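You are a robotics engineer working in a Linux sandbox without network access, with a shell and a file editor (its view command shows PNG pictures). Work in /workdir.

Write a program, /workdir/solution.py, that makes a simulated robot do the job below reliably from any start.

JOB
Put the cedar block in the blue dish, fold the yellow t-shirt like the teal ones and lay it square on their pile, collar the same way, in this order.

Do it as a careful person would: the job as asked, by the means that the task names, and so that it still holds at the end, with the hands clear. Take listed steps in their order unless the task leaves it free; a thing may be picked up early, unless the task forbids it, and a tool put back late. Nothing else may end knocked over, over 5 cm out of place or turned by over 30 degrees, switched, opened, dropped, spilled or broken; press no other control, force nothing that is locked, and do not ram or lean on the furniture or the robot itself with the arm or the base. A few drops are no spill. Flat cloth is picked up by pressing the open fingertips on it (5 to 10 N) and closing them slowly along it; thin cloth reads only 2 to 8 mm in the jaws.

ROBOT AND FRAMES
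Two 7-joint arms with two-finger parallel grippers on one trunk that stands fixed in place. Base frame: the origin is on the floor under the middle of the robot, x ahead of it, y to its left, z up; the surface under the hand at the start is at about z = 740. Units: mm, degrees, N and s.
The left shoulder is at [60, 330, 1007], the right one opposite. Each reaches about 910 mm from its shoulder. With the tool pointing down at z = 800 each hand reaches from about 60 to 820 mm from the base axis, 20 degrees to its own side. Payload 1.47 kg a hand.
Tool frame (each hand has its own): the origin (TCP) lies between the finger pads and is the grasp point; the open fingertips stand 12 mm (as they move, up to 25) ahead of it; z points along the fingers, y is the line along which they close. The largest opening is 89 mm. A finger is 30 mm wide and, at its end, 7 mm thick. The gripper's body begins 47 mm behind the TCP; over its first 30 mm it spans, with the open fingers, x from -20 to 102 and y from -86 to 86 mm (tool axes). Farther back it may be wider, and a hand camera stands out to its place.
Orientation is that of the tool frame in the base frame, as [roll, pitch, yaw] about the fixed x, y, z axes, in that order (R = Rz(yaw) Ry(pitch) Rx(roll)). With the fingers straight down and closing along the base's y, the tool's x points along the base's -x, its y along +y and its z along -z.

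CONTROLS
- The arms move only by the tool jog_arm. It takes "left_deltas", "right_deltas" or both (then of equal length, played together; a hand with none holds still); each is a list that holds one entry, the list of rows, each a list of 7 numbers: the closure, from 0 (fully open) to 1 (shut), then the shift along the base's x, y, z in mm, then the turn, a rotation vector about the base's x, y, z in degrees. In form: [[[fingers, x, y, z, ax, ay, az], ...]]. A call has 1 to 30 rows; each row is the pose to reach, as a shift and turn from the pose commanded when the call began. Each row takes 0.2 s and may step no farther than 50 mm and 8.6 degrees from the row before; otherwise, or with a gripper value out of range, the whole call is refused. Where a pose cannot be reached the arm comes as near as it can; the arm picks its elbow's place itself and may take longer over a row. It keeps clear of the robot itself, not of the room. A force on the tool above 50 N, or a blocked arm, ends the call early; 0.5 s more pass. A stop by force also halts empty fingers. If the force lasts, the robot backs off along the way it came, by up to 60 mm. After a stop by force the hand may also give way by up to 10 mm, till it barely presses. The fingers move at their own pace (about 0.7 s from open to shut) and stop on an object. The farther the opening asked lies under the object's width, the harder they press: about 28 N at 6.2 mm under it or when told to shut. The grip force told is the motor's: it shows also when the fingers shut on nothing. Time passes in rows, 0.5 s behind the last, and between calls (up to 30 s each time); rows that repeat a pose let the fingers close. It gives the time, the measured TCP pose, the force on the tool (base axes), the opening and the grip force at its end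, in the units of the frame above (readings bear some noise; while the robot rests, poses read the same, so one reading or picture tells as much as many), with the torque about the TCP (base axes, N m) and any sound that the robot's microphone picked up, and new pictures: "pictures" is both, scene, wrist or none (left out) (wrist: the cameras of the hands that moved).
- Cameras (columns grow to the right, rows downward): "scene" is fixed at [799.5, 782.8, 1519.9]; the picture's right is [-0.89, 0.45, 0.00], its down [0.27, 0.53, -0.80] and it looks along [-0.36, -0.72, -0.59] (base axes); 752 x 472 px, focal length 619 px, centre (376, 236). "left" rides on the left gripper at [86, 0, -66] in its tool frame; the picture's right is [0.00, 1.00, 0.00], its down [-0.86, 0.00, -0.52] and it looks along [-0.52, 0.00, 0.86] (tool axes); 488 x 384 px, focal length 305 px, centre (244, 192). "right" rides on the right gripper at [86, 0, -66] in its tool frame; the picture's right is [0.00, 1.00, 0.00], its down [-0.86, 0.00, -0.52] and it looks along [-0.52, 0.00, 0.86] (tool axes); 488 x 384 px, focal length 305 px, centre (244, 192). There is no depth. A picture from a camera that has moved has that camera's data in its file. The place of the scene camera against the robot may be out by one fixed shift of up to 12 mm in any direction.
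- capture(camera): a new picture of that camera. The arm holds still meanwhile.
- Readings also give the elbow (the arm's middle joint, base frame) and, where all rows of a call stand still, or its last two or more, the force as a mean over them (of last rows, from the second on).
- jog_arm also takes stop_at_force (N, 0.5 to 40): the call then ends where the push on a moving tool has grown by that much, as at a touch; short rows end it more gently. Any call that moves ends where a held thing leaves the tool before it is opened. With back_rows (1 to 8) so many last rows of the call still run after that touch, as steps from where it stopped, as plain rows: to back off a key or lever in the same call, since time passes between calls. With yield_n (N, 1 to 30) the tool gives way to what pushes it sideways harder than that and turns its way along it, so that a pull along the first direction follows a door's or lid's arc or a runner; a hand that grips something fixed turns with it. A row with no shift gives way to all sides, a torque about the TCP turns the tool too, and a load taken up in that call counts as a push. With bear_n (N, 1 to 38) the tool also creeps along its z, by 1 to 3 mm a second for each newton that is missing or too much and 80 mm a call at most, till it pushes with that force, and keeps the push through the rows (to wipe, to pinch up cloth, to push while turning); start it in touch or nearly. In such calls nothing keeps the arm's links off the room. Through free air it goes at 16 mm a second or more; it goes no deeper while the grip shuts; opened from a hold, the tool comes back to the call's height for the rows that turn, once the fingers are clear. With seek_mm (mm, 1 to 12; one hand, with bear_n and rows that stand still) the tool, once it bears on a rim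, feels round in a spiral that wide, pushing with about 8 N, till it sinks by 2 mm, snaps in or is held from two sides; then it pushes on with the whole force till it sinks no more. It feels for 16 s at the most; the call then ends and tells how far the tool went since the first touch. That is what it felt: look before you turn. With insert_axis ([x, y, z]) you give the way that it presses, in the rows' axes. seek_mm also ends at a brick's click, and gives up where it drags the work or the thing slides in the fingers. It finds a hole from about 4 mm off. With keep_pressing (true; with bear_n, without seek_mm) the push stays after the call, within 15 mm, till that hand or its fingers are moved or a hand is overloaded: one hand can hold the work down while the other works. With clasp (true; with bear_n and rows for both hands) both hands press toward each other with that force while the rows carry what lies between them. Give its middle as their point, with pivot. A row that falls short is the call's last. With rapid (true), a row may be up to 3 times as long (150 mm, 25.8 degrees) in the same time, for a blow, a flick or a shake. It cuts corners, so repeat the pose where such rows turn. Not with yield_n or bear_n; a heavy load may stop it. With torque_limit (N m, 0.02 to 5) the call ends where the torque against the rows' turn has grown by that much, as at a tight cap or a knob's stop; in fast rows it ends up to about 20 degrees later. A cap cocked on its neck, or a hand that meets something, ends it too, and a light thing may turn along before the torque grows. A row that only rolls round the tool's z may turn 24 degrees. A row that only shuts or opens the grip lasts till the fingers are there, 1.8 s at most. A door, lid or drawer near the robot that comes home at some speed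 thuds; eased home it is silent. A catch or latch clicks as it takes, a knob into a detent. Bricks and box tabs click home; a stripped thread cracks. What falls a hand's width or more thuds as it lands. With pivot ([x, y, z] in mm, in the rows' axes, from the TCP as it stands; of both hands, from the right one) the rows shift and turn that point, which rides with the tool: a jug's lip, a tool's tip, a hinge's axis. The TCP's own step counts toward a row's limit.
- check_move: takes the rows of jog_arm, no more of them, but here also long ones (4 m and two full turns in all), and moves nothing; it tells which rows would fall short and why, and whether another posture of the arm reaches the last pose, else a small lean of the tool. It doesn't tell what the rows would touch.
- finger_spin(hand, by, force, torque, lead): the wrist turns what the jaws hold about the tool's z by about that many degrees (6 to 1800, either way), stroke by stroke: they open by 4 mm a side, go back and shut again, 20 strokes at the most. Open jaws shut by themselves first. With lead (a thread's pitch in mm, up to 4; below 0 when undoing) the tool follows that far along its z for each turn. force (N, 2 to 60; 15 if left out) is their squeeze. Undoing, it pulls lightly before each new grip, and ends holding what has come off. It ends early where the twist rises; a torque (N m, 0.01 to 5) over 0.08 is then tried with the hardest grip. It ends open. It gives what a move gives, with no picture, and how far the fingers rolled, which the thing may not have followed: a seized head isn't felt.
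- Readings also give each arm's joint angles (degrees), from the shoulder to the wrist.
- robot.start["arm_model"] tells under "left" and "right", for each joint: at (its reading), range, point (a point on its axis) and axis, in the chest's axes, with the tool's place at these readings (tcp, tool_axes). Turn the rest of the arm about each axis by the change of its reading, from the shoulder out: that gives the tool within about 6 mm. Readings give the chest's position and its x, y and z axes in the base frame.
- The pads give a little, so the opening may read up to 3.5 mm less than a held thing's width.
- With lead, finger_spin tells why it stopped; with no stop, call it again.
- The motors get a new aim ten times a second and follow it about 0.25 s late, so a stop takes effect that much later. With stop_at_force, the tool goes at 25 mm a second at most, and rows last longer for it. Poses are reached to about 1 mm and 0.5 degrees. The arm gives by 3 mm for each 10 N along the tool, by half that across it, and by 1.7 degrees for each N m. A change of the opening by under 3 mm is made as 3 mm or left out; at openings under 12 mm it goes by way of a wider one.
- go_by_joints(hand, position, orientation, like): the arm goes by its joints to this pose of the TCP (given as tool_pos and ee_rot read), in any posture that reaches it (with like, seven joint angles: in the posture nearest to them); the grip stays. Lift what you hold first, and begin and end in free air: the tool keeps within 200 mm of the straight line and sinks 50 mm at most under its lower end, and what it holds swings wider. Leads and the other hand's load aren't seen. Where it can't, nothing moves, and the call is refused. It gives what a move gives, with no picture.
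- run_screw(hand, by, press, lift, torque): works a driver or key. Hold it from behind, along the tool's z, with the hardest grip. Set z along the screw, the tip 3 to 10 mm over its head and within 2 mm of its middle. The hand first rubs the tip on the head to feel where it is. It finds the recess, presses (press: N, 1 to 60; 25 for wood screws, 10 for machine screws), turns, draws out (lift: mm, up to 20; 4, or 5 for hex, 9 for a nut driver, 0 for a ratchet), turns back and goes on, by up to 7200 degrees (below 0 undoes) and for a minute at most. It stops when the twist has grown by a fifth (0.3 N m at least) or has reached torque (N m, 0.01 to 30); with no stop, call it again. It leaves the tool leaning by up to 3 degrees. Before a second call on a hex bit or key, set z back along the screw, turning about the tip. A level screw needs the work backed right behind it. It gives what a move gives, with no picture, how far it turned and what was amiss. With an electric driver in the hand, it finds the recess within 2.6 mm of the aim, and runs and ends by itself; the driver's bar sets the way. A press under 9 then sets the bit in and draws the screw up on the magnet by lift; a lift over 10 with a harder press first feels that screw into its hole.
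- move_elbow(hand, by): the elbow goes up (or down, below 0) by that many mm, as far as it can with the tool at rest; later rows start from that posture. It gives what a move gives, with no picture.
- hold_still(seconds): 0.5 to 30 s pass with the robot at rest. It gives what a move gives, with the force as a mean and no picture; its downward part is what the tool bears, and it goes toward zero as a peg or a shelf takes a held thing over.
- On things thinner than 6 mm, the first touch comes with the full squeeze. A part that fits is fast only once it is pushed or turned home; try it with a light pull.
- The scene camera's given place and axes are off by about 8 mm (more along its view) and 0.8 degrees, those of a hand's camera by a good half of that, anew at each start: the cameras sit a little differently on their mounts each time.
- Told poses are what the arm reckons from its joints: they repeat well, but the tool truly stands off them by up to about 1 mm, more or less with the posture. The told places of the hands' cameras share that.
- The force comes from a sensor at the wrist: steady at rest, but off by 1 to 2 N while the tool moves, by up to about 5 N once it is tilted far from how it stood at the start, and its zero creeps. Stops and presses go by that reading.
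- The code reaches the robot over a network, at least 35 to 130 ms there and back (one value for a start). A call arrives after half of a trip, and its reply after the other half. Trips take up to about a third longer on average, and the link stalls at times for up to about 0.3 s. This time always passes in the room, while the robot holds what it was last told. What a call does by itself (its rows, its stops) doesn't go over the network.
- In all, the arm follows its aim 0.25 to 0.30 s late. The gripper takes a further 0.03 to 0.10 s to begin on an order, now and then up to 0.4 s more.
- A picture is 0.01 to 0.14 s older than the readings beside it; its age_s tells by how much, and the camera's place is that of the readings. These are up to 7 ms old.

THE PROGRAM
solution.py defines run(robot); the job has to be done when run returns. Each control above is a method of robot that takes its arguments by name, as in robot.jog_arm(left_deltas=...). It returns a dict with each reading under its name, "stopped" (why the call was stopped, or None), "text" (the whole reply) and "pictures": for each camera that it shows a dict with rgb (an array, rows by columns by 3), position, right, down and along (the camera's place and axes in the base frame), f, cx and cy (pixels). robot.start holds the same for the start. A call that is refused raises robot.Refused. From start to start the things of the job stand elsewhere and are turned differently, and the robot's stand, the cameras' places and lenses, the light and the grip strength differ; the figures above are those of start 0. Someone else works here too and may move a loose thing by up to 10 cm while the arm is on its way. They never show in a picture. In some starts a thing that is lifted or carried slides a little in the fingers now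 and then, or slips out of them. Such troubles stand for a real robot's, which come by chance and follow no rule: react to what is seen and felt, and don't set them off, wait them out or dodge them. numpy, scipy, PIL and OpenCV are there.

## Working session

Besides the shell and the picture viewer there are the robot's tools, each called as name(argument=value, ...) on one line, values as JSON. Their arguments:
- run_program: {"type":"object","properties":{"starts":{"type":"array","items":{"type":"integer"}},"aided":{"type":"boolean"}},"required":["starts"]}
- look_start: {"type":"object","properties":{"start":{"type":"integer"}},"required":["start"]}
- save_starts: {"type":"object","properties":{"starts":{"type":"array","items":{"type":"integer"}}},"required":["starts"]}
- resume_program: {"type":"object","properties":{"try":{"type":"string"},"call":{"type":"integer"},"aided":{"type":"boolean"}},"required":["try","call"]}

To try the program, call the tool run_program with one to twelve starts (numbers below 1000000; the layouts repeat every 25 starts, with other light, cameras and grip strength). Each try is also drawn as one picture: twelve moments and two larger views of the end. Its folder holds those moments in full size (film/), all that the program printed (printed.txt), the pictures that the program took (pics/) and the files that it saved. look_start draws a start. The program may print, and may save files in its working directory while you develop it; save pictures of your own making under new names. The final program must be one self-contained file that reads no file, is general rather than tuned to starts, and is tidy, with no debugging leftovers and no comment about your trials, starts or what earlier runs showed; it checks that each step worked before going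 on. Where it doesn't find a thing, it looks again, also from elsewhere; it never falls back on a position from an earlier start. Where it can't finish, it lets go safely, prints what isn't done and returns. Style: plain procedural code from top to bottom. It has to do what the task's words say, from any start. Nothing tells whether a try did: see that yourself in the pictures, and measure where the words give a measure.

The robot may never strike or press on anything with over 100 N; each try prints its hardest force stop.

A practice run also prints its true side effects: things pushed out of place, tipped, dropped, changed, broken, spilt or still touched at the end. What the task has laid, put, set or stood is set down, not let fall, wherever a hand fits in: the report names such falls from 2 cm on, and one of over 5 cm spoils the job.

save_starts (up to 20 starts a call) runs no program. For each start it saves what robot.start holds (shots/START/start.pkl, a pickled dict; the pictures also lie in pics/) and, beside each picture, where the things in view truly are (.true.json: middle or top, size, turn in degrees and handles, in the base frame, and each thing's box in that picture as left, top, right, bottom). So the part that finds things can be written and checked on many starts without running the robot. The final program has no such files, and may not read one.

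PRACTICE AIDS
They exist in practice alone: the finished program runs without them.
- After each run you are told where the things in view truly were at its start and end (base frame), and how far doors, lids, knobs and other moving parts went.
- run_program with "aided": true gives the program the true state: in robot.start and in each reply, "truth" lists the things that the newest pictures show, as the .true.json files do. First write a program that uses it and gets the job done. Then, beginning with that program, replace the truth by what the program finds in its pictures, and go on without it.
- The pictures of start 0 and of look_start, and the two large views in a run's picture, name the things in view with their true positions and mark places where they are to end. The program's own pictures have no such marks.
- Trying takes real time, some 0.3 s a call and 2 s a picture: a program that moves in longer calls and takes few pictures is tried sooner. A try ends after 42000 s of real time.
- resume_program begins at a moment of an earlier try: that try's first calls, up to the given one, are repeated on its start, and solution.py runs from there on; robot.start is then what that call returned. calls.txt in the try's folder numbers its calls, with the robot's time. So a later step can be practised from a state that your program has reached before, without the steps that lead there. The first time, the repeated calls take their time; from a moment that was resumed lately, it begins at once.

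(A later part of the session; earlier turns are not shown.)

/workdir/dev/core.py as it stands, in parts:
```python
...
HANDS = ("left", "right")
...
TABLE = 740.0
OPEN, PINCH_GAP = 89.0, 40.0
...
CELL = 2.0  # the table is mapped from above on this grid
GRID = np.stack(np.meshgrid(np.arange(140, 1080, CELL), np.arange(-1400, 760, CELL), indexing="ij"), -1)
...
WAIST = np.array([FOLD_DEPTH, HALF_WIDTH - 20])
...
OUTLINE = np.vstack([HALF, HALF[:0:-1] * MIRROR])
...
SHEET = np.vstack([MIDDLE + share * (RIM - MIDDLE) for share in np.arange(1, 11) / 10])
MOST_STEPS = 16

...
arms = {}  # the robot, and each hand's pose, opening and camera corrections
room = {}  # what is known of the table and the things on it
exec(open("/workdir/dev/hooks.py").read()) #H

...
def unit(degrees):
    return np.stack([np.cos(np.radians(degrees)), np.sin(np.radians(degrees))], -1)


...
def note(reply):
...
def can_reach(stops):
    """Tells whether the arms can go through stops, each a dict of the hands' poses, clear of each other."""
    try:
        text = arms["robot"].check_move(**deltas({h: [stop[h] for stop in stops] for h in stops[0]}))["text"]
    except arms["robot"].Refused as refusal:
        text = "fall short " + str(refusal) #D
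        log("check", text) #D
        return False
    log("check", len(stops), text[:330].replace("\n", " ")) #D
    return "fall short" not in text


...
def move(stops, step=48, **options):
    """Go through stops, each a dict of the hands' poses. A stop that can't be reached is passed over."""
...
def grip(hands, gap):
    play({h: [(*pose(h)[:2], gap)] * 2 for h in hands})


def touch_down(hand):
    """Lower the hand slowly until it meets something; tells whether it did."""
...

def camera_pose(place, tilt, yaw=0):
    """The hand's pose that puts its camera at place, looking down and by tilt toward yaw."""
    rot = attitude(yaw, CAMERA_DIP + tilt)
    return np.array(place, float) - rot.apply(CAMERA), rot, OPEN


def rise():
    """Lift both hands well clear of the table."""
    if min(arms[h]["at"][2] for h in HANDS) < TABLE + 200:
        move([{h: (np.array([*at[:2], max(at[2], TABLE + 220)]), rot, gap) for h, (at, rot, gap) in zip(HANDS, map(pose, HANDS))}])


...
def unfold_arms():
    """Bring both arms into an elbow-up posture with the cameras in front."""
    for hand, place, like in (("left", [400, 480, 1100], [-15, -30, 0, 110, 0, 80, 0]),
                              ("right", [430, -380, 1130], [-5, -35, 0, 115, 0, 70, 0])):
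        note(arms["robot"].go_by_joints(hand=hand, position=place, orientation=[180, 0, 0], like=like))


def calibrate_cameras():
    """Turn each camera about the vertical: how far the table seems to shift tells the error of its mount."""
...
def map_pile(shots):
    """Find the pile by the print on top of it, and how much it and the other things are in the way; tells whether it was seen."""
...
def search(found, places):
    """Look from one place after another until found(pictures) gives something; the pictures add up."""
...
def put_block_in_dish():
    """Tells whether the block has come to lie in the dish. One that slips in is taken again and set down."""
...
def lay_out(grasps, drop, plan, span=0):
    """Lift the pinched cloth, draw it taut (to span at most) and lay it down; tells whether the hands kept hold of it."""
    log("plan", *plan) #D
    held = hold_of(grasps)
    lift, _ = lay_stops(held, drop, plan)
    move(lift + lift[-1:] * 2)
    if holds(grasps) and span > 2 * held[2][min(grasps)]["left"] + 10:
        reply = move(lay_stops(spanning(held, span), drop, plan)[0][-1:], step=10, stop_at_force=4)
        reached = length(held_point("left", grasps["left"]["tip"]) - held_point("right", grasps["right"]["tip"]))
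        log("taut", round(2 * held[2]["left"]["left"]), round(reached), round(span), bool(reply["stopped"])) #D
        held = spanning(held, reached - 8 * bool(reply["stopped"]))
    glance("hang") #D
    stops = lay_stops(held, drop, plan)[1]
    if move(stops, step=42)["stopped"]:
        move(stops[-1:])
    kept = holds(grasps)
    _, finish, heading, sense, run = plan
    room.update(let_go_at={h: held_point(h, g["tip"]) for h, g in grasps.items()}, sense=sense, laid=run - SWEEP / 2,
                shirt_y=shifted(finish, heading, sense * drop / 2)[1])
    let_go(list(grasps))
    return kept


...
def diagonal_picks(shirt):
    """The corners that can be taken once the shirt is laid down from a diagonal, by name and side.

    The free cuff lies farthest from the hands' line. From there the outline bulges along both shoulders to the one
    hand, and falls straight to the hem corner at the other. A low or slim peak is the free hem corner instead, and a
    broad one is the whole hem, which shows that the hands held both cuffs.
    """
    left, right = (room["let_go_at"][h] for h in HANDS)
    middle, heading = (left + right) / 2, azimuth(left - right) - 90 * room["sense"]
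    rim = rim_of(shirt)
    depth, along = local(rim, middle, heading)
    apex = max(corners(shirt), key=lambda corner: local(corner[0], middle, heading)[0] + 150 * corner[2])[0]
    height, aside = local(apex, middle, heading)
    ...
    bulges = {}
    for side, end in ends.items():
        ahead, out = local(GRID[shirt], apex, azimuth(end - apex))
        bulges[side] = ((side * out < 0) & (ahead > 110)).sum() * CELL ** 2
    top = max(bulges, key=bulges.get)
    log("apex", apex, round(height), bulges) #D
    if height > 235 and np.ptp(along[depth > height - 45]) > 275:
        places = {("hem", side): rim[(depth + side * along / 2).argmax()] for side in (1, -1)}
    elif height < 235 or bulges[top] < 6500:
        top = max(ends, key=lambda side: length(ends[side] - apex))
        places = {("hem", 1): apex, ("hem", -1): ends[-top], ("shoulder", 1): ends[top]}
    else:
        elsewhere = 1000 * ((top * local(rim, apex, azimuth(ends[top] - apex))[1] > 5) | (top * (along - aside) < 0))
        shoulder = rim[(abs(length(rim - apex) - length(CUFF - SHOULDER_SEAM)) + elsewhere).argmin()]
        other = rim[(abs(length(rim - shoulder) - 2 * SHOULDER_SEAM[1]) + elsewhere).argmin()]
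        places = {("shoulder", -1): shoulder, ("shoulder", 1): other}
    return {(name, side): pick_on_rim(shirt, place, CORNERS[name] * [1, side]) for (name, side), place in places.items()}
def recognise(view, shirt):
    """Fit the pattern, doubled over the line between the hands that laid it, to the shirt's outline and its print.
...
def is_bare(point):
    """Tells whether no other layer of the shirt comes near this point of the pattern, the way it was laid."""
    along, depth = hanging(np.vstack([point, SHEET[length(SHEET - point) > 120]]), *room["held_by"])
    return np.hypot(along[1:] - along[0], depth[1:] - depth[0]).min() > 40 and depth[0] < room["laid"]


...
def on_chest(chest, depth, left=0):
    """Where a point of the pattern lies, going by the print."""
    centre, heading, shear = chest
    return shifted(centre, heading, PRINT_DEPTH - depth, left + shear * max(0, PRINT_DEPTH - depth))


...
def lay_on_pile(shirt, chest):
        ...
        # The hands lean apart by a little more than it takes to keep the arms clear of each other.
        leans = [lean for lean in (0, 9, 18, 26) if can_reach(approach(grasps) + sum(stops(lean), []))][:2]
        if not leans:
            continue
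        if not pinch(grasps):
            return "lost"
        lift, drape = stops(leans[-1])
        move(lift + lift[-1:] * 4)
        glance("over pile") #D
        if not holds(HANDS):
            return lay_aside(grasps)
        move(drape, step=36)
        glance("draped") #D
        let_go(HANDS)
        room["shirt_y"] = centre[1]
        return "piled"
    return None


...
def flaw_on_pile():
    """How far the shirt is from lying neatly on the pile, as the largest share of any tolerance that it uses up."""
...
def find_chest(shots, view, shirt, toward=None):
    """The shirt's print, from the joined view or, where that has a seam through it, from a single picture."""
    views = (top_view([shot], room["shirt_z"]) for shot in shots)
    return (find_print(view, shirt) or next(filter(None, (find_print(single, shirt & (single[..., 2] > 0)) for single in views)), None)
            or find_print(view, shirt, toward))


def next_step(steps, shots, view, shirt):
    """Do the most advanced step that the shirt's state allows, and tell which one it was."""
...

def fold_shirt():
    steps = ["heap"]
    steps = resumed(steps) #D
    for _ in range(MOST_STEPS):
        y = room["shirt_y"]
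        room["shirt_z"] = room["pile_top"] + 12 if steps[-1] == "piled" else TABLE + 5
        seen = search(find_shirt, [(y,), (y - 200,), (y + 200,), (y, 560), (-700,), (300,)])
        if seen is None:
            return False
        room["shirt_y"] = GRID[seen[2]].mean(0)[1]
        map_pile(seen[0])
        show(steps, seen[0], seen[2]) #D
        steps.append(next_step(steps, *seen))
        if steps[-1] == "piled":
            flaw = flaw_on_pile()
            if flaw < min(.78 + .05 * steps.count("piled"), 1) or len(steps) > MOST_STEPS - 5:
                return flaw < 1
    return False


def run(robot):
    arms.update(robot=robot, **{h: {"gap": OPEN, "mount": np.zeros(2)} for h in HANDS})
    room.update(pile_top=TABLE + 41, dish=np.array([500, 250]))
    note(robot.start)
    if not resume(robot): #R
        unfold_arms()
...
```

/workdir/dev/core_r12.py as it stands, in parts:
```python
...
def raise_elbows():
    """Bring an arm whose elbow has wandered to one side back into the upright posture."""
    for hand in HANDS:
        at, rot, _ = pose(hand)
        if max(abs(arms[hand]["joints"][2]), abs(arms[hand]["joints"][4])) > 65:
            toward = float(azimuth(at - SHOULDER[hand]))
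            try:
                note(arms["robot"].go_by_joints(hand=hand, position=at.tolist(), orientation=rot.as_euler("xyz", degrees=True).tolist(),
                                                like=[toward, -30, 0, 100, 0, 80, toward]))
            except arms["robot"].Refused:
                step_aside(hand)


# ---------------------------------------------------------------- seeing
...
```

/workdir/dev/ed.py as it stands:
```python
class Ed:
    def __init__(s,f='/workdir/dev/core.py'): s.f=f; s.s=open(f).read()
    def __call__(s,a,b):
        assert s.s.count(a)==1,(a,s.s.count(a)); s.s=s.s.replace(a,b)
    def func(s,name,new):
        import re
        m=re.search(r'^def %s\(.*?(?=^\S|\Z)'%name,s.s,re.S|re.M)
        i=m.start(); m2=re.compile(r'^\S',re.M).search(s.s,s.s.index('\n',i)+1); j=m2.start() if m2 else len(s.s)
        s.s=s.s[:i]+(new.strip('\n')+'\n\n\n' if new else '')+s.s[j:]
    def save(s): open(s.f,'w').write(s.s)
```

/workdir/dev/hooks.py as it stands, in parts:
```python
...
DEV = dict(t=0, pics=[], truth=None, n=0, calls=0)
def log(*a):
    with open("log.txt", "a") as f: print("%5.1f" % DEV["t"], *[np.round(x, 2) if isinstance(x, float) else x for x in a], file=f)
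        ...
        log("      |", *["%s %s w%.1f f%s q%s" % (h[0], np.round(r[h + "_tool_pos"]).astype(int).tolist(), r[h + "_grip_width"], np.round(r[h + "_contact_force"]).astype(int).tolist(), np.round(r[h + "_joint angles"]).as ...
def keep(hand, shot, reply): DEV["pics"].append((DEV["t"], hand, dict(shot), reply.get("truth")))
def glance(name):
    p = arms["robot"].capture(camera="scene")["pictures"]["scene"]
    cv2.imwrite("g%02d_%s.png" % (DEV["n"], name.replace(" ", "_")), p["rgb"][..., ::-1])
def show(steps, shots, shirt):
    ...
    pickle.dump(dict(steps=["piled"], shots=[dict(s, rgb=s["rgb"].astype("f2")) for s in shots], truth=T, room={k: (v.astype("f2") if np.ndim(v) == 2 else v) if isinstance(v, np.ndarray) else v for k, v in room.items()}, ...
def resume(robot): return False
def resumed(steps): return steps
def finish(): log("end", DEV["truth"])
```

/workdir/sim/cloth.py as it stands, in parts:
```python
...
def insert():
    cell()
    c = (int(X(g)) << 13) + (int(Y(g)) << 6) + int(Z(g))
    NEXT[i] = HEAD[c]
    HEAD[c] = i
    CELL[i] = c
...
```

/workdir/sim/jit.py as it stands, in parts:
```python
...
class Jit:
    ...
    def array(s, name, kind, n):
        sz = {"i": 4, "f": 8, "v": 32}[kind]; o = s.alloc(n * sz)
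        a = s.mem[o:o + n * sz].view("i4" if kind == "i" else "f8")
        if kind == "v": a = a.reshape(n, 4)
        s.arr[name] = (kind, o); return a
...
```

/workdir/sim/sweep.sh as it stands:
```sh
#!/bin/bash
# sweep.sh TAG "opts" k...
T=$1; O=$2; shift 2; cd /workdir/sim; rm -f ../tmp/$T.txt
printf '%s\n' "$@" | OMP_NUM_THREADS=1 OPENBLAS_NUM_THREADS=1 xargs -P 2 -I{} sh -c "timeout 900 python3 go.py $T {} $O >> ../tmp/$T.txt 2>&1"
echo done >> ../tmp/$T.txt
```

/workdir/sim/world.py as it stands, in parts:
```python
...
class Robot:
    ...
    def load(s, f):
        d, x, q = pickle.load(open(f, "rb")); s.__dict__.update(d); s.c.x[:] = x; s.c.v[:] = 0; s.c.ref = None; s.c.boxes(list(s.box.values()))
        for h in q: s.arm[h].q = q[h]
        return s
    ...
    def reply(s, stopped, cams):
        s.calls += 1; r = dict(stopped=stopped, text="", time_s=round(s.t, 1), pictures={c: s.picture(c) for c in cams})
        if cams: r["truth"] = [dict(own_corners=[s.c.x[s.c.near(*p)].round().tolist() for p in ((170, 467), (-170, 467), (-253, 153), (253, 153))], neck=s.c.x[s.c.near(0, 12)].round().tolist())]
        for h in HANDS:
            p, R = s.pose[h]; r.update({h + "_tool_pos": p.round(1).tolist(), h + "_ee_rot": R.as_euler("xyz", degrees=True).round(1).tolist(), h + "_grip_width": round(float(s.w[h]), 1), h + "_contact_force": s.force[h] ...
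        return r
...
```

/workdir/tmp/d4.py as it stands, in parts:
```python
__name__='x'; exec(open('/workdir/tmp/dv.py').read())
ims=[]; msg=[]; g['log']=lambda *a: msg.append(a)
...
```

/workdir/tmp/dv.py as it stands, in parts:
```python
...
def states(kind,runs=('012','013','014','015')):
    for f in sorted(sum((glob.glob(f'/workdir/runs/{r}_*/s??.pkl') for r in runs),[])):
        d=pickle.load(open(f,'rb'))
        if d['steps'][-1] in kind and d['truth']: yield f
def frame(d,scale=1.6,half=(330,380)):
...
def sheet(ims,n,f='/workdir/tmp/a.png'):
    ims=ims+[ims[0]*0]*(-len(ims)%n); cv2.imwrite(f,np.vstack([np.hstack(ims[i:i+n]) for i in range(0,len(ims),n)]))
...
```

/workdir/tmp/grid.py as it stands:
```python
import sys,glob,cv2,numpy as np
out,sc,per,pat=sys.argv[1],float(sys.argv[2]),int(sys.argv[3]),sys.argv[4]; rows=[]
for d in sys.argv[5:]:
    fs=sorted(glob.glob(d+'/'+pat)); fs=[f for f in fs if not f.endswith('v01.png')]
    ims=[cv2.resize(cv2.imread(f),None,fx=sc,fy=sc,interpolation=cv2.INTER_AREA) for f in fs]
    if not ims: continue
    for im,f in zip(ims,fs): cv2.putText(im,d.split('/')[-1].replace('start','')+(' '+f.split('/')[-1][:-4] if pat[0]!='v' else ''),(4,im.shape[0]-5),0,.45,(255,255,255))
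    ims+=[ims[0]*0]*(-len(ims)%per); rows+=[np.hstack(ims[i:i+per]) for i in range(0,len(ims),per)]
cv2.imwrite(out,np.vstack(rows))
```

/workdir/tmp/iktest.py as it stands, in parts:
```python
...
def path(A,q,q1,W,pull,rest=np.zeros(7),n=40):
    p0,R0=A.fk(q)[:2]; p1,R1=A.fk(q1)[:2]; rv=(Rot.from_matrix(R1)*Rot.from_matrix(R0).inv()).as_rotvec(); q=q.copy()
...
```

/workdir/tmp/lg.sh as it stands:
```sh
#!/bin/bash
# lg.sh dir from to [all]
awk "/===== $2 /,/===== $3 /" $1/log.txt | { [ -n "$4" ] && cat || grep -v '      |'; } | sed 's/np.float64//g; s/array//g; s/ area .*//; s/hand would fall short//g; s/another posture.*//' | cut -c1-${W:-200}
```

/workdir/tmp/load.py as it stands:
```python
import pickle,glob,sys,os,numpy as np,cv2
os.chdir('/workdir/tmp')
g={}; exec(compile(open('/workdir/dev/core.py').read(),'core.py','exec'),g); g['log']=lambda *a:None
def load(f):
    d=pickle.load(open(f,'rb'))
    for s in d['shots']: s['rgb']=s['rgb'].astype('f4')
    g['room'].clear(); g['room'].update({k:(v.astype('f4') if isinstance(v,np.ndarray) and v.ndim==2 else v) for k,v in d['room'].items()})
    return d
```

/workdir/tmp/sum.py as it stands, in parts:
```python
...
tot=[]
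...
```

View /workdir/tmp/a.png

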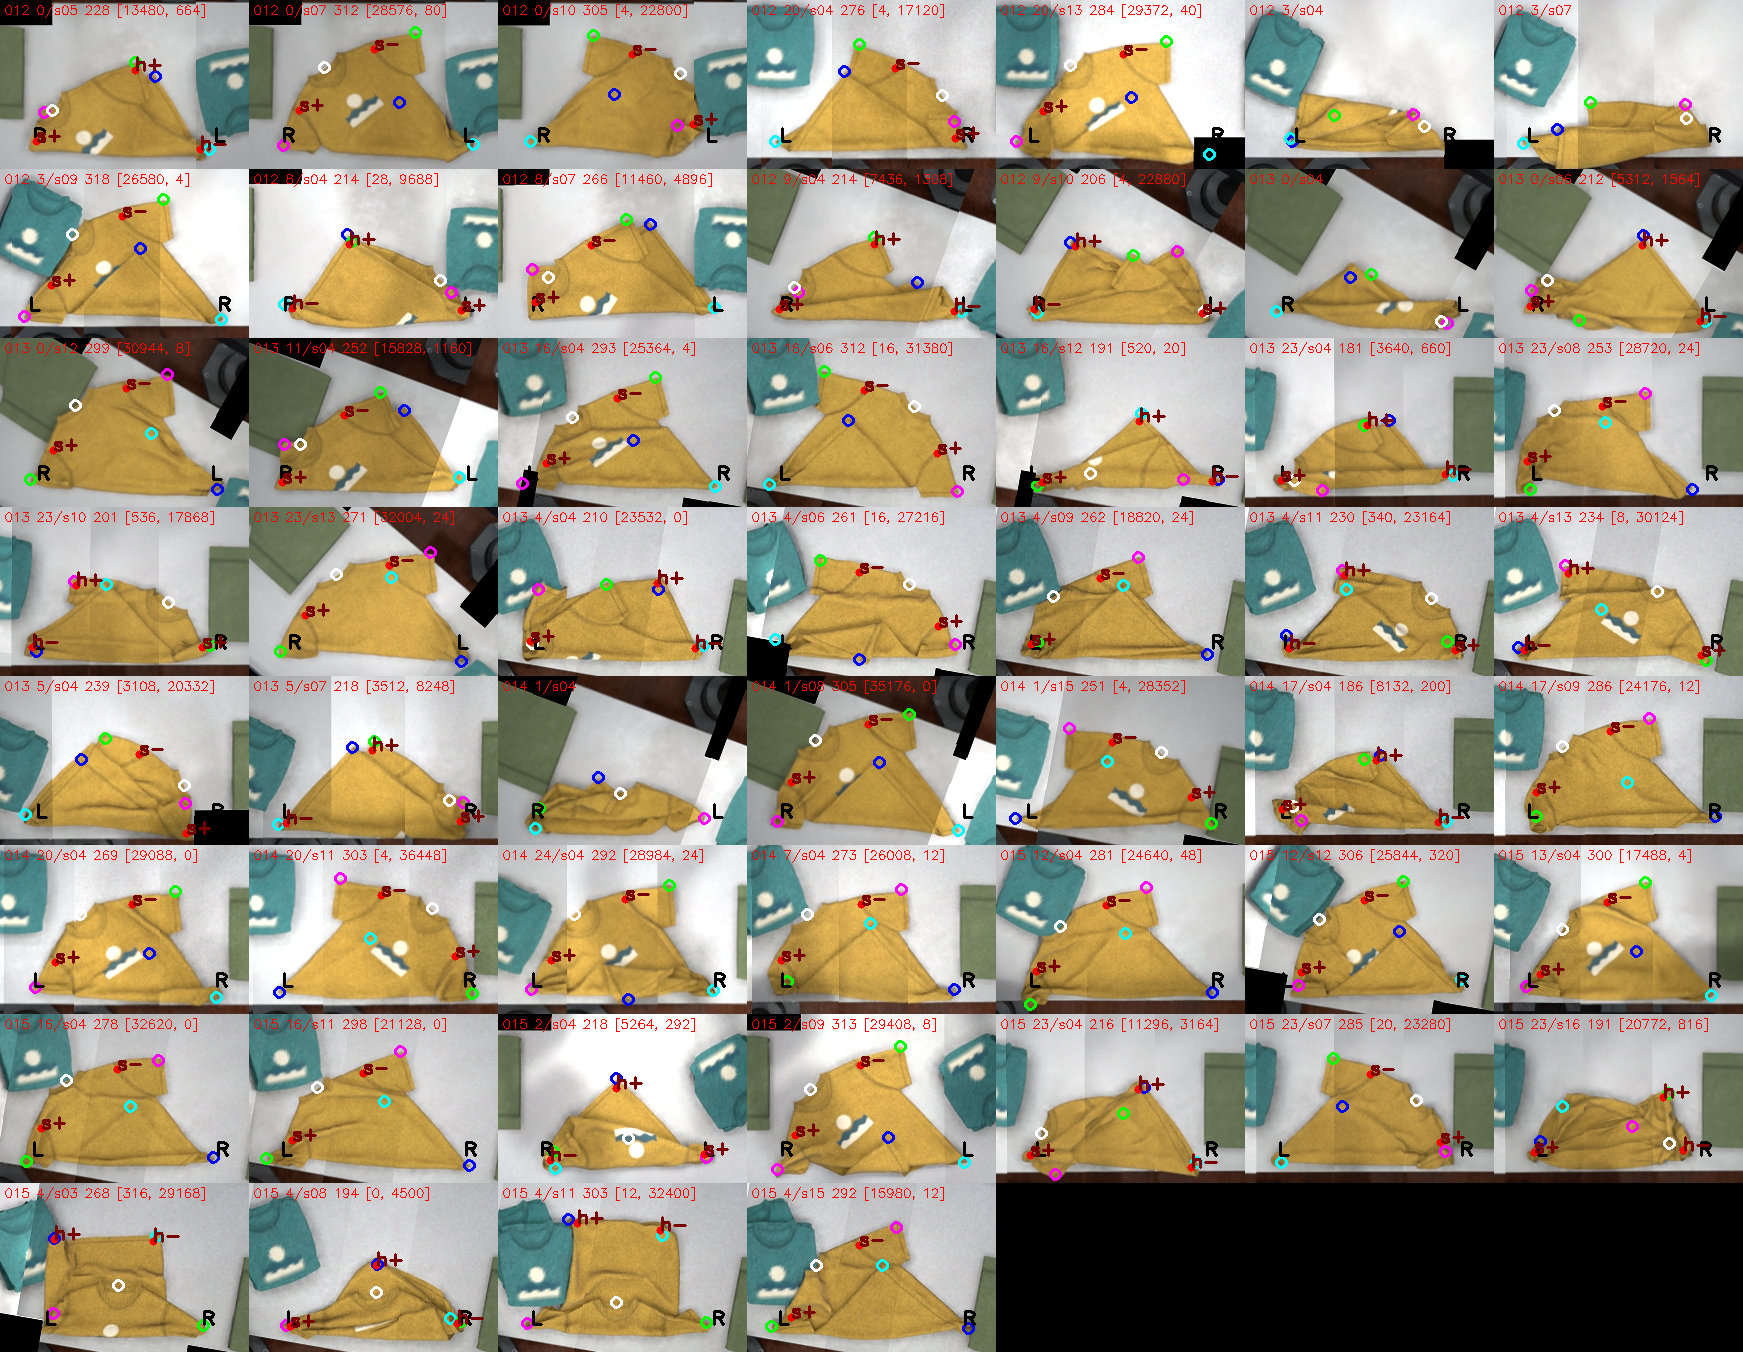

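```bash
cd /workdir; cat > tmp/e5.py <<'E'
import sys; sys.path.insert(0,'/workdir/dev')
from ed import Ed
e=Ed()
e('elif height < 235 or bulges[top] < 6500:','elif bulges[top] < 6500:')
e('A low or slim peak is','A slim peak is')
e('''    except arms["robot"].Refused as refusal:
        text = "fall short " + str(refusal) #D
        log("check", text) #D
        return False
''','''    except arms["robot"].Refused:
        log("check refused") #D
        return False
''')
e('''    except arms["robot"].Refused as refusal:
        log("ready refused", refusal) #D
''','''    except arms["robot"].Refused:
        log("ready refused") #D
''')
e('''    glance("hang") #D
''','')
e('''        glance("over pile") #D
''','')
e('''        glance("draped") #D
''','')
e('MOST_STEPS = 16','MOST_STEPS = 42')
e.func('fold_shirt','''
def fold_shirt():
    """Look and take the next step until the shirt lies neatly on the pile; tells whether it does."""
    steps = ["heap"]
    while len(steps) <= MOST_STEPS:
        y = room["shirt_y"]
        room["shirt_z"] = room["pile_top"] + 12 if steps[-1] == "piled" else TABLE + 5
        seen = search(find_shirt, [(y,), (y - 200,), (y + 200,), (y, 560), (-700,), (300,)])
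        if seen is None:
            return False
        room["shirt_y"] = GRID[seen[2]].mean(0)[1]
        map_pile(seen[0])
        show(steps, seen[0], seen[2]) #D
        try:
            steps.append(next_step(steps, *seen))
        except arms["robot"].Refused:
            log("REFUSED") #D
            steps.append("lost")
            free_hands()
        if steps[-1] == "piled":
            flaw = flaw_on_pile()
            if flaw < min(.78 + .05 * steps.count("piled"), 1) or len(steps) > MOST_STEPS - 5:
                return flaw < 1
    return False
''')
e.func('run','''
def do_job():
    """Gives what is not done, if anything."""
    unfold_arms()
    calibrate_cameras()
    if not search(map_table, [(200, 420, 850), (-30, 420), (400, 420)]):
        return "the table was not found, so neither the block nor the shirt was moved"
    if not put_block_in_dish():
        return "the block is not in the dish, and the shirt is not folded"
    y = room["dish"][1] - 260
    if not search(map_pile, [(y,), (y - 250,), (y + 250,), (y, 560)]):
        return "the pile was not found, so the shirt is not folded"
    room["shirt_y"] = room["work_y"] = room["pile"][0][1] - 380
    checks = {"the shirt does not lie neatly folded on the pile": fold_shirt(), "the block is no longer in the dish": put_block_in_dish()}
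    return ", and ".join(fault for fault, fine in checks.items() if not fine)


def run(robot):
    arms.update(robot=robot, **{h: {"gap": OPEN, "mount": np.zeros(2)} for h in HANDS})
    room.update(pile_top=TABLE + 41, dish=np.array([500, 250]))
    watch(robot) #D
    note(robot.start)
    try:
        undone = do_job()
    except robot.Refused as refusal:
        free_hands()
        undone = f"the job was broken off because a move was refused ({refusal})"
    rise()
    print(f"Not done: {undone}." if undone else "The block is in the dish and the shirt lies folded on the pile.")
    finish() #D
''')
e('''def camera_pose(''','''def free_hands():
    """Set down whatever the hands hold where they are, let go of it and lift them clear."""
    laden = [h for h in HANDS if arms[h]["gap"] < arms[h]["width"] - .8]
    if laden:
        move([{h: (np.array([*at[:2], min(at[2], room["pile_top"] + 70)]), rot, gap) for h, (at, rot, gap) in zip(laden, map(pose, laden))}])
    for hand in laden:
        touch_down(hand)
        grip([hand], min(arms[hand]["width"] + 25, OPEN))
    rise()


def camera_pose(''')
e.save()
h=Ed('/workdir/dev/hooks.py')
h.func('glance','''
class Watch:
    def __init__(s, r): s.r = r
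    def __getattr__(s, k): return getattr(s.r, k)
    def jog_arm(s, **a):
        rows = [a[k][0] for k in ("left_deltas", "right_deltas") if k in a]; hs = [h for h in HANDS if h + "_deltas" in a]
        want = a.get("pictures") == "none" and all(r[-1][0] > .99 for r in rows) and "bear_n" not in a and len(rows) == 2 and "stop_at_force" not in a
        rep = s.r.jog_arm(**(dict(a, pictures="scene") if want else a))
        if want and "scene" in rep.get("pictures", {}): cv2.imwrite("g%02d_%04d.png" % (DEV["n"], rep["time_s"]), rep["pictures"]["scene"]["rgb"][..., ::-1])
        return rep
def watch(robot): arms["robot"] = Watch(robot)''')
h('def resume(robot): return False\ndef resumed(steps): return steps\n','')
h('def keep(hand, shot, reply): DEV["pics"].append((DEV["t"], hand, dict(shot), reply.get("truth")))','def keep(hand, shot, reply): pass')
h.save()
E
python3 tmp/e5.py; cat > dev/final.py <<'E'
src=open('/workdir/dev/core.py').read()
out=''.join(l for l in src.splitlines(True) if not l.rstrip().endswith(('#H','#D')))
open('/workdir/solution.py','w').write(out.rstrip('\n')+'\n')
E
cat sim/go.py; grep -n "resume\|glance" dev/core.py dev/hooks.py
```

```text
"""go.py tag k[:seed] ... : run dev/core.py in the local simulator"""
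import sys, os, glob, time, traceback
sys.path.insert(0,'/workdir/sim'); from world import *
def true(rb):
    pc,pa=np.array(rb.box['pile'][0][:2]),np.radians(rb.box['pile'][1]); q=(rb.c.x[:,:2]-pc)@np.array([[np.cos(pa),-np.sin(pa)],[np.sin(pa),np.cos(pa)]])
    return 'TRUE',np.int_([q[:,0].min(),q[:,0].max(),q[:,1].min(),q[:,1].max(),rb.c.x[:,2].min(),rb.c.x[:,2].max()]).tolist(),np.int_(q[rb.c.near(0,12)]).tolist(),np.int_(q[rb.c.near(0,185)]).tolist()
tag=sys.argv[1]; src=open('/workdir/dev/core.py').read(); opts=[a for a in sys.argv[2:] if '=' in a]
for a in sys.argv[2:]:
    if '=' in a: continue
    k,seed=(list(map(int,a.split(':')))+[0])[:2]; d=f'/workdir/tmp/{tag}/{k}_{seed}'; os.makedirs(d,exist_ok=True); os.chdir(d)
    for f in glob.glob('*'): os.remove(f)
    t0=time.time(); rb=Robot(k,seed,verbose=False,lb=[22,25,18][seed%3]); rb.film=None; g={}; exec(compile(src,'core.py','exec'),g)
    g['FOLD_DEPTH']=243; g['WAIST'][0]=243; g['DRAPE'][:]=[(22, 370), (22, 340), (-146, 165), (-146, 155), (-28, 82), (47, 35), (82, 14)]
    g["thickness"]=(lambda f: lambda s: min(f(s),40))(g["thickness"])
    for o in opts: exec(o,g,None) if not o.startswith('rb.') else exec(o)
    rb.warn=lambda m,rb=rb,g=g: (m.split(':')[0] not in rb.warned[-2:]) and (rb.warned.append(m.split(':')[0]),g['log']('!!',m))
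    if g.get('START'):
        F=rb.F; py=PILE[k%25][1]; yc=py-(370 if py>-200 else 330); fl=True
        rb.c.flat(np.array([F+(490 if fl else 60) if F<370 and py>-200 else F+(330 if fl else 60),yc,744.]),180 if fl else 0,1 if fl else -1); rb.quiet=0; rb.wait(1); rb.block=[np.array([*rb.box['dish'][0][:2],754.]),rb.box['dish'][1]]; rb.begin()
        g['resumed']=lambda s,g=g: (g['room'].update(laid_along=0,let_go_at={}),['flat'])[1]
    else: rb.heap().begin()
    g['log']('camerr',{h:e[0].round(1) for h,e in rb.camerr.items()})
    try: g['run'](rb)
    except Exception: traceback.print_exc()
    L=open('log.txt').read().splitlines(); st=[l for l in L if '=====' in l]
    print(a,'t',round(rb.t),'active',round(rb.active),'real',round(time.time()-t0),st and st[-1].split('area')[0][12:],[l[6:] for l in L if 'on pile' in l],true(rb),sorted(set(rb.warned)),flush=True)
    fs=sorted(glob.glob('v*.png'))
    cv2.imwrite('v99.png',cv2.resize(rb.top(np.array(rb.box['pile'][0][:2]),f=1.8),(380,330)))
    if fs: sheet([cv2.imread(f) for f in fs]+[cv2.resize(rb.top(np.array(rb.box['pile'][0][:2]),f=1.8),(380,330))],5,'all.png')
```

```bash
cd /workdir; sim/sweep.sh A "MOST_STEPS=12" 4:0 12:1 16:2 23:0 0:1 7:0; python3 tmp/sum.py A; grep -c Traceback tmp/A.txt; cut -c1-60 tmp/A.txt
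```

```text
Still running in the background as job /tmp/bash_jobs.1000/7af473c78f42 (pid 6437).
```

```bash
cd /workdir; cat /tmp/bash_jobs.1000/7af473c78f42/stdout | cut -c1-260; python3 tmp/grid.py tmp/a.png 0.55 8 'v[01]*.png' tmp/A/4_0 tmp/A/12_1 tmp/A/16_2 tmp/A/23_0
```

```text
0_0   10  s s D s D s D S F | [] ['hands close']
0_1   12  s D T s D T s D s s s | [] []
1_0   10  x s s D S S S S s | [] []
2_0   10  s s D S S S S s D | [] []
3_0   7  s s D S S F | ['[-124. -117.  100.  111.] [-120. -113.  102.  110.] [-72.   1.]'] ['hands close']
4_0   12  s D T s D T s D s s D | [] []
5_0   7  s s D S S F | ['[-127. -122.   98.  105.] [-108.  -99.  115.  121.] [-77.   5.]'] []
5_1   3  s s | [] []
6_0   10  s s D S S F F F s | [] []
7_0   7  s s D T F F | ["off [  1.   2. -18.  10.] out [ 8.  7.  3. 18.] [-52. -29.   4.] {'turn': 0.37, 'coll': 0.81, 'edge': 0.83, 'size': 0.9, 'stic': 1.22, 'gaps': 0.44, 'pile': 0.92, 'lump': 0.58}"] ['left body low']
12_1  12  s D T s D H s s D s D | [] []
16_2  12  s D T T F P s s D T s | ["off [-1. 14. -9.  2.] out [ 9.  3. 12.  6.] [-67.  15.  -6.] {'turn': 0.48, 'coll': 0.01, 'edge': 0.63, 'size': 0.84, 'stic': 0.8, 'gaps': 0.0, 'pile': 0.5, 'lump': 0.83}"] []
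23_0  12  s s D s D T T s D T F | [] []
0
/workdir/sim/world.py:28: RuntimeWarning: divide by zero enc
  w = np.clip(room / .3, .02, 1); J = J * w; e *= min(1, 80 
Not done: the shirt does not lie neatly folded on the pile.
12:1 t 425 active 159 real 202 12 ['heap', 'strand', 'diagon
Not done: the shirt does not lie neatly folded on the pile.
4:0 t 417 active 170 real 223 12 ['heap', 'strand', 'diagona
Not done: the shirt does not lie neatly folded on the pile.
16:2 t 396 active 146 real 196 13 ['heap', 'strand', 'diagon
Not done: the shirt does not lie neatly folded on the pile.
23:0 t 387 active 174 real 201 12 ['heap', 'strand', 'strand
Not done: the shirt does not lie neatly folded on the pile.
7:0 t 244 active 79 real 110 8 packet  ["on pile off [  1.  
Not done: the shirt does not lie neatly folded on the pile.
0:1 t 376 active 156 real 192 12 ['heap', 'strand', 'diagona
done
```

View /workdir/tmp/a.png

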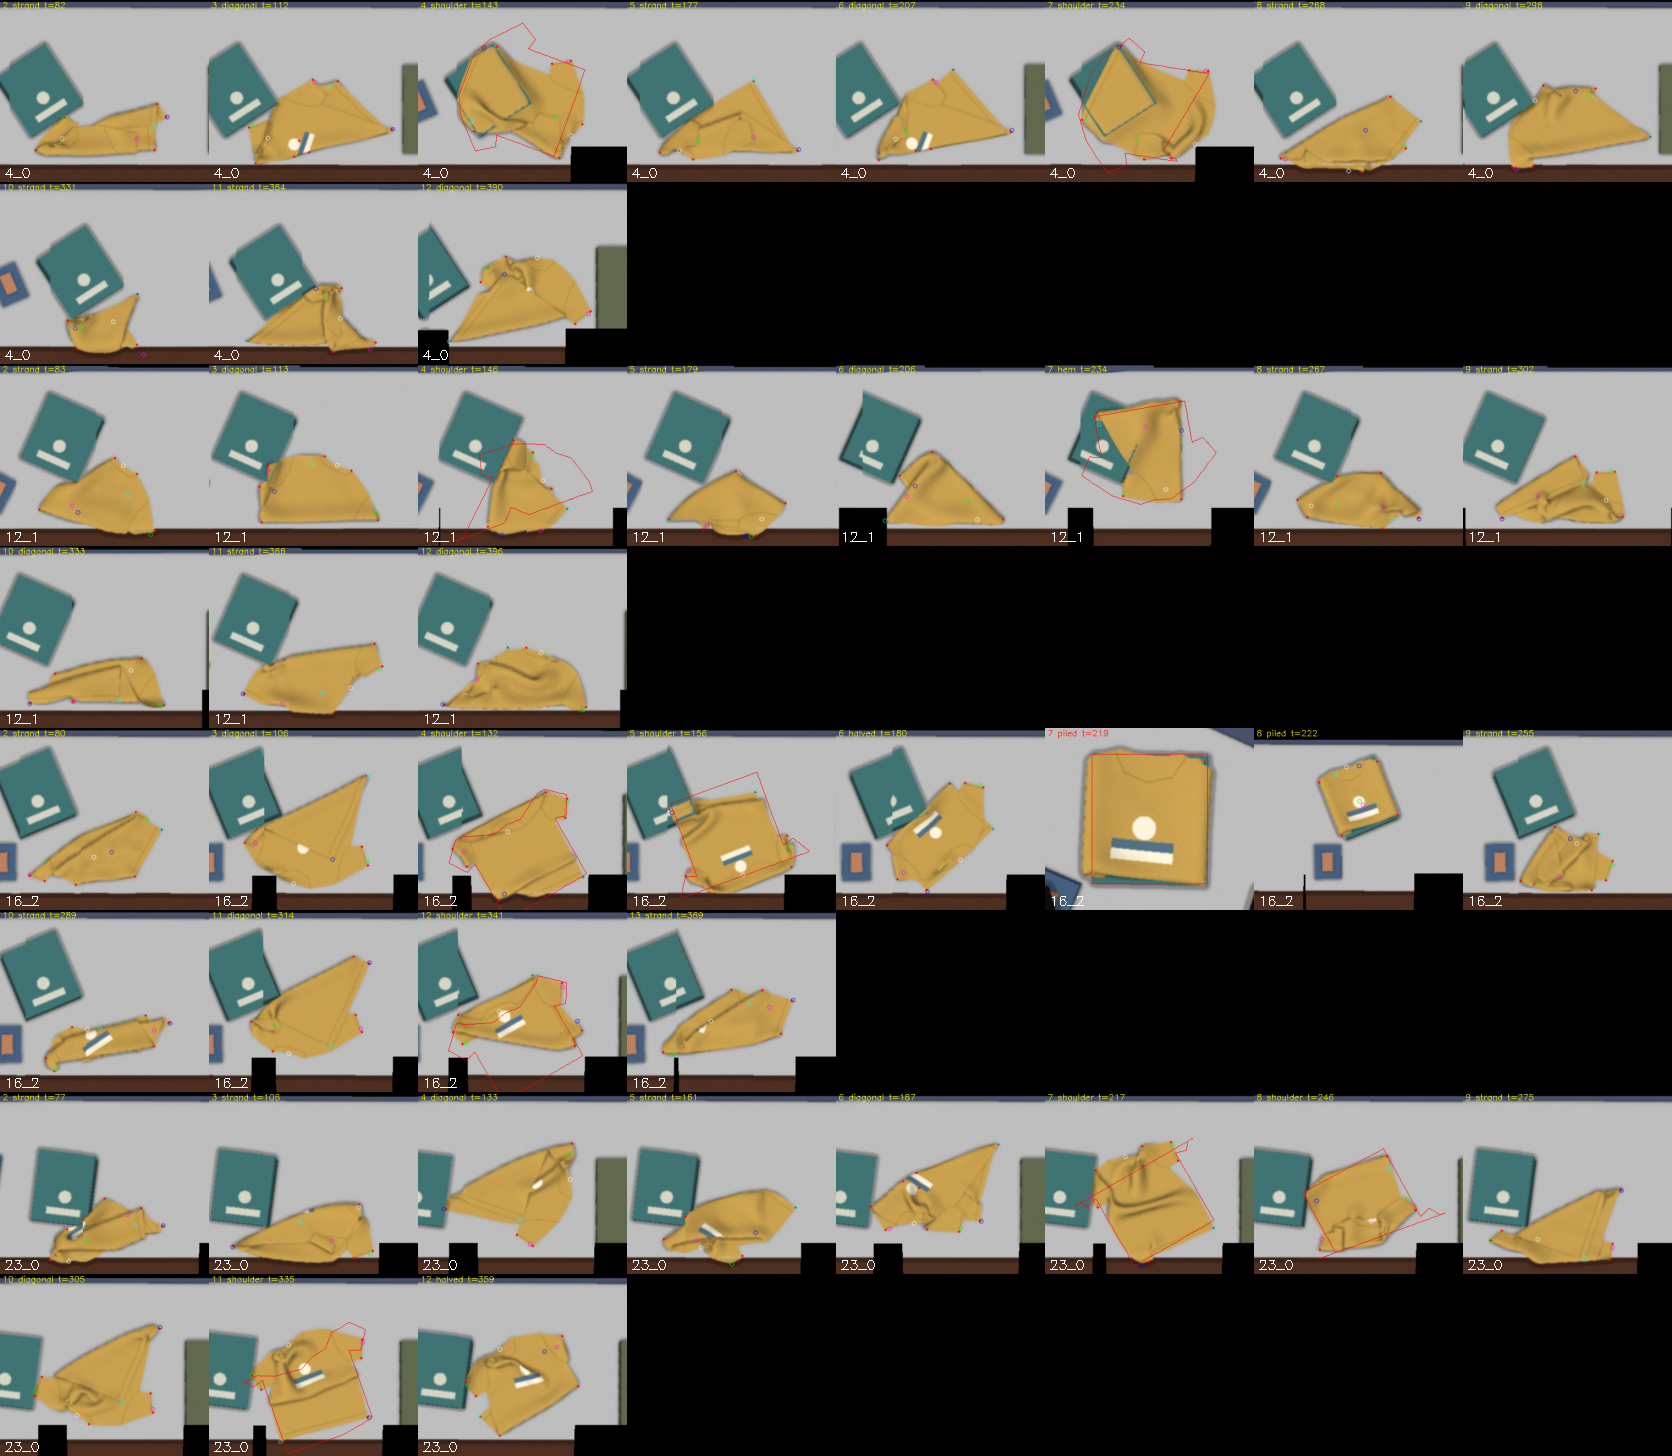

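```bash
cd /workdir; W=190 tmp/lg.sh runs/015_start4 12 14;  W=190 tmp/lg.sh runs/015_start4 15 17; grep -E "shoulders? cost|hem cost|halved cost|diagonal cost" runs/01[45]_*/log.txt | sed 's/np.float64//g; s/array//g; s/runs.//; s/.log.txt//' | awk '{print $1,$2,$4}' | tr '\n' ';' | cut -c1-3000
```

```text
457.7 ===== 12 ['heap', 'strand', 'diagonal', 'side', 'shoulders', 'halved', 'strand', 'diagonal', 'side', 'strand', 'diagonal', 'side']
457.7 fit 0.78 [198. 144.] [ 453. -153.] 0
457.7 print [ 452. -276.] -153.1 sun [([-54.,  -8.])] band [ 24. 124.] None
457.7 pick shoulder 1 [453. -81.] [460. -74.] True
457.7 pick shoulder -1 [ 647. -309.] [ 662. -302.] True
457.7 pick cuff 1 [363. -66.] [362. -98.] True
457.7 pick cuff -1 [ 641. -444.] [ 658. -444.] True
457.7 pick hem 1 [ 563. -346.] [ 566. -444.] False
457.7 pick hem -1 [ 345. -599.] [ 342. -494.] True
464.2 check 3 every row is in reach
464.2 shoulders cost 177 drop 407 [([ 65., 136.]), ([  65., -136.])] ((126.26918723408329), ([ 600., -440.]), 30, -1, (350.0))
464.2 check 10 left : row 5 (row 5: the arm would meet the other arm; short by 35.0 mm and 3.0 degrees; 
464.2 shoulders cost 191 drop 407 [([ 65., 136.]), ([  65., -136.])] ((140.60365331237048), ([ 580., -400.]), 40, -1, (350.0))
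464.2 check 10 left : row 5 (row 5: the arm would meet the other arm; short by 58.0 mm and 6.0 degrees; 
464.2 shoulders cost 192 drop 407 [([ 65., 136.]), ([  65., -136.])] ((140.97744125042107), ([ 580., -240.]), 50, -1, (407.22145856547127))
464.2 check 10 left : row 5 (row 5: the arm would meet the other arm; short by 47.0 mm and 3.0 degrees; 
464.2 shoulders cost 196 drop 407 [([ 65., 136.]), ([  65., -136.])] ((145.65703301316924), ([ 560., -220.]), 60, -1, (407.22145856547127))
464.2 check 10 left : row 5 (row 5: the arm would meet the other arm; short by 64.0 mm and 5.0 degrees; 
464.2 shoulders cost 199 drop 407 [([ 65., 136.]), ([  65., -136.])] ((148.565291318092), ([ 600., -460.]), 20, -1, (350.0))
464.2 check 10 every row is in reach
464.2 pinch {'left': (([443., -91.]), -48, (0.)), 'right': (([ 639., -308.]), -48, (0.))}
475.0 plan 148.57 [ 600. -460.] 20 -1 350.0
481.3 taut 293 317 318 False
491.9 ===== 13 ['heap', 'strand', 'diagonal', 'side', 'shoulders', 'halved', 'strand', 'diagonal', 'side', 'strand', 'diagonal', 'side', 'shoulders']
491.9 fit 0.9 [188. 198.] [  65. -136.] 0
491.9 print [ 505. -492.] -171.7 sun [([-49.,  -1.])] band [ 24. 111.] None
491.9 pick shoulder 1 [ 462. -422.] [ 462. -320.] False
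491.9 pick shoulder -1 [ 655. -651.] [ 660. -654.] True
491.9 pick cuff 1 [ 469. -288.] [ 496. -246.] False
491.9 pick cuff -1 [ 587. -740.] [ 608. -746.] True
491.9 pick hem 1 [ 255. -324.] [ 308. -330.] True
491.9 pick hem -1 [ 310. -638.] [ 296. -670.] False
497.2 pinch {'right': (([ 602., -725.]), -76, (0.))}
503.6 plan 2.47 [ 360. -300.] -80 1 606.67
524.9 print [ 447. -307.] -167.2 sun [([-54.,  -6.])] band [ 23. 111.] None
524.9 pile (([ 530.13406366, -288.05206735]), (12.755752030593499))
524.9 ===== 14 ['heap', 'strand', 'diagonal', 'side', 'shoulders', 'halved', 'strand', 'diagonal', 'side', 'strand', 'diagonal', 'side', 'shoulders', 'strand']
564.6 ===== 15 ['heap', 'strand', 'diagonal', 'side', 'shoulders', 'halved', 'strand', 'diagonal', 'side', 'strand', 'diagonal', 'side', 'shoulders', 'strand', 'diagonal']
564.6 apex [ 704. -612.] 292 {1: (15980.0), -1: (12.0)}
572.1 check 3 every row is in reach
572.1 shoulders cost 127 drop 407 [([ 65., 136.]), ([  65., -136.])] ((122.12229063045376), ([ 420., -560.]), 60, 1, (407.22145856547127))
572.1 check 10 every row is in reach
572.1 pinch {'left': (([ 382., -348.]), -35, (14.)), 'right': (([ 620., -507.]), -33, (0.))}
587.1 plan 122.12 [ 420. -560.] 60 1 407.22
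592.9 taut 285 311 311 False
604.5 ===== 16 ['heap', 'strand', 'diagonal', 'side', 'shoulders', 'halved', 'strand', 'diagonal', 'side', 'strand', 'diagonal', 'side', 'shoulders', 'strand', 'diagonal', 'shoulders']
604.5 fit 0.94 [ 82. 153.] [  65. -136.] 25
604.5 print [ 491. -474.] -116.4 sun [([46., -9.])] band [ 22. 113.] None
604.5 waist [ 507. -441.] {1: (165.5088543686732), -1: (157.4075492376766)}
610.5 check 3 every row is in reach
610.5 halved cost 147 drop 239 [([ 233., -137.]), ([233., 146.])] ((141.73581280402715), ([ 560., -200.]), 50, -1, (354.0))
610.5 check 10 every row is in reach
610.5 pinch {'left': (([ 384., -380.]), -35, (24.)), 'right': (([ 638., -506.]), -27, (0.))}
626.1 plan 141.74 [ 560. -200.] 50 -1 354.0
639.7 box 5 [537.   9.] 23 66 38
639.7 box 200 [540.  17.] 23 131 101
639.7 box 5 [543.  16.] 22 70 40
639.7 block in dish? 2 -2
639.7 end [{'name': 'cedar block', 'centre': [540.0, 16.0, 754.0], 'size': [70.0, 40.0, 20.0], 'yaw': 23.0, 'tilt': 0, 'foot_top_z': [744.0, 764.0]}, {'name': 'blue dish', 'top': [538.0, 18.
014_start1:113.6 diagonal 19;014_start1:113.6 diagonal 20;014_start1:113.6 diagonal 20;014_start1:113.6 diagonal 22;014_start1:227.6 diagonal 12;014_start1:227.6 diagonal 13;014_start1:227.6 diagonal 13;014_start1:227.6 diagonal 15;014_start1:290.8 halved 44;014_start1:417.2 diagonal 11;014_start1:417.2 diagonal 12;014_start1:417.2 diagonal 13;014_start12:129.9 diagonal 12;014_start17:108.3 diagonal 58;014_start17:108.3 diagonal 61;014_start17:145.4 shoulders 29;014_start17:175.3 halved 54;014_start17:205.9 halved 67;014_start17:282.0 diagonal 18;014_start17:282.0 diagonal 22;014_start17:323.3 shoulders 53;014_start17:350.6 halved 68;014_start17:377.9 halved 68;014_start20:115.5 diagonal 2;014_start20:149.7 shoulders 5;014_start20:177.4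 halved 17;014_start20:292.8 diagonal 10;014_start20:334.3 shoulders 41;014_start20:362.9 halved 17;014_start24:113.2 diagonal 3;014_start24:150.4 shoulders 5;014_start24:180.7 halved 22;014_start7:117.8 diagonal 11;014_start7:155.9 shoulders 29;014_start7:187.5 halved 48;015_start12:126.3 diagonal 25;015_start12:166.3 shoulders 99;015_start12:198.6 halved 109;015_start12:198.6 halved 117;015_start12:397.0 diagonal 55;015_start12:426.7 shoulders 115;015_start12:426.7 shoulders 117;015_start12:456.7 halved 90;015_start13:112.3 diagonal 38;015_start13:144.2 shoulders 7;015_start13:144.2 shoulders 10;015_start13:144.2 shoulders 11;015_start13:174.0 halved 13;015_start16:129.3 diagonal 13;015_start16:129.3 diagonal 14;015_start16:129.3 diagonal 15;015_start16:161.8 shoulders 43;015_start16:189.6 halved 58;015_start16:336.0 diagonal 16;015_start16:336.0 diagonal 18;015_start16:336.0 diagonal 20;015_start16:383.6 shoulders 45;015_start16:411.5 halved 57;015_start2:113.2 diagonal 7;015_start2:141.6 hem 24;015_start2:174.0 halved 30;015_start2:199.9 halved 21;015_start2:258.4 diagonal 4;015_start2:293.1 shoulders 14;015_start2:331.3 halved 33;015_start23:113.1 diagonal 17;015_start23:113.1 diagonal 19;015_start23:113.1 diagonal 24;015_start23:145.5 shoulders 43;015_start23:201.1 diagonal 17;015_start23:201.1 diagonal 19;015_start23:201.1 diagonal 24;015_start23:265.2 halved 65;015_start23:444.5 diagonal 17;015_start23:444.5 diagonal 20;015_start23:444.5 diagonal 23;015_start23:483.8 shoulders 43;015_start4: 90.9 cost;015_start4:160.0 shoulders 155;015_start4:160.0 shoulders 165;015_start4:193.4 halved 185;015_start4:261.6 diagonal 31;015_start4:377.0 diagonal 31;015_start4:464.2 shoulders 177;015_start4:464.2 shoulders 191;015_start4:464.2 shoulders 192;015_start4:464.2 shoulders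 196;015_start4:464.2 shoulders 199;015_start4:531.2 diagonal 76;015_start4:572.1 shoulders 127;015_start4:610.5 halved 147;
```

```bash
cd /workdir; cat > tmp/d5.py <<'E'
__name__='x'; exec(open('/workdir/tmp/dv.py').read())
ims=[]; g['log']=lambda *a:None; g['sketch']=lambda *a:None
for f in states(['shoulders','hem','side'],('013','014','015')):
    d=load(f); room['shirt_z']=TABLE+5; view,shirt,im,px=frame(d,2.6)
    if 'held_by' not in room: continue
    score,put=recognise(view,shirt); chest=find_chest(d['shots'],view,shirt)
    s=''
    if chest:
        P=on_chest((*chest[:2],0),0)+np.outer(-OUTLINE[:,0],unit(chest[1]))+np.outer(OUTLINE[:,1],unit(chest[1]+90))
        m=np.zeros(shirt.shape,'u1'); cv2.fillPoly(m,[np.int32((P-GRID[0,0])/CELL)[:,::-1]],1); on=room['inside']>0; m=m>0
        iou=(m&shirt&on).sum()/((m|shirt)&on).sum(); cv2.polylines(im,[np.int32([px(p) for p in P])],True,(0,0,255),1)
        s=' iou %.2f bare %d'%(iou,all(is_bare(WAIST*[1,k]) for k in (1,-1)))
    cv2.putText(im,f[14:-4].replace('_start',' ')+' '+d['steps'][-1][:3]+' %.2f'%score,(4,12),0,.42,(0,0,255)); cv2.putText(im,s,(4,26),0,.45,(0,0,255)); ims.append(im)
sheet(ims,6)
E
python3 tmp/d5.py
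```

```text
(no output)
```

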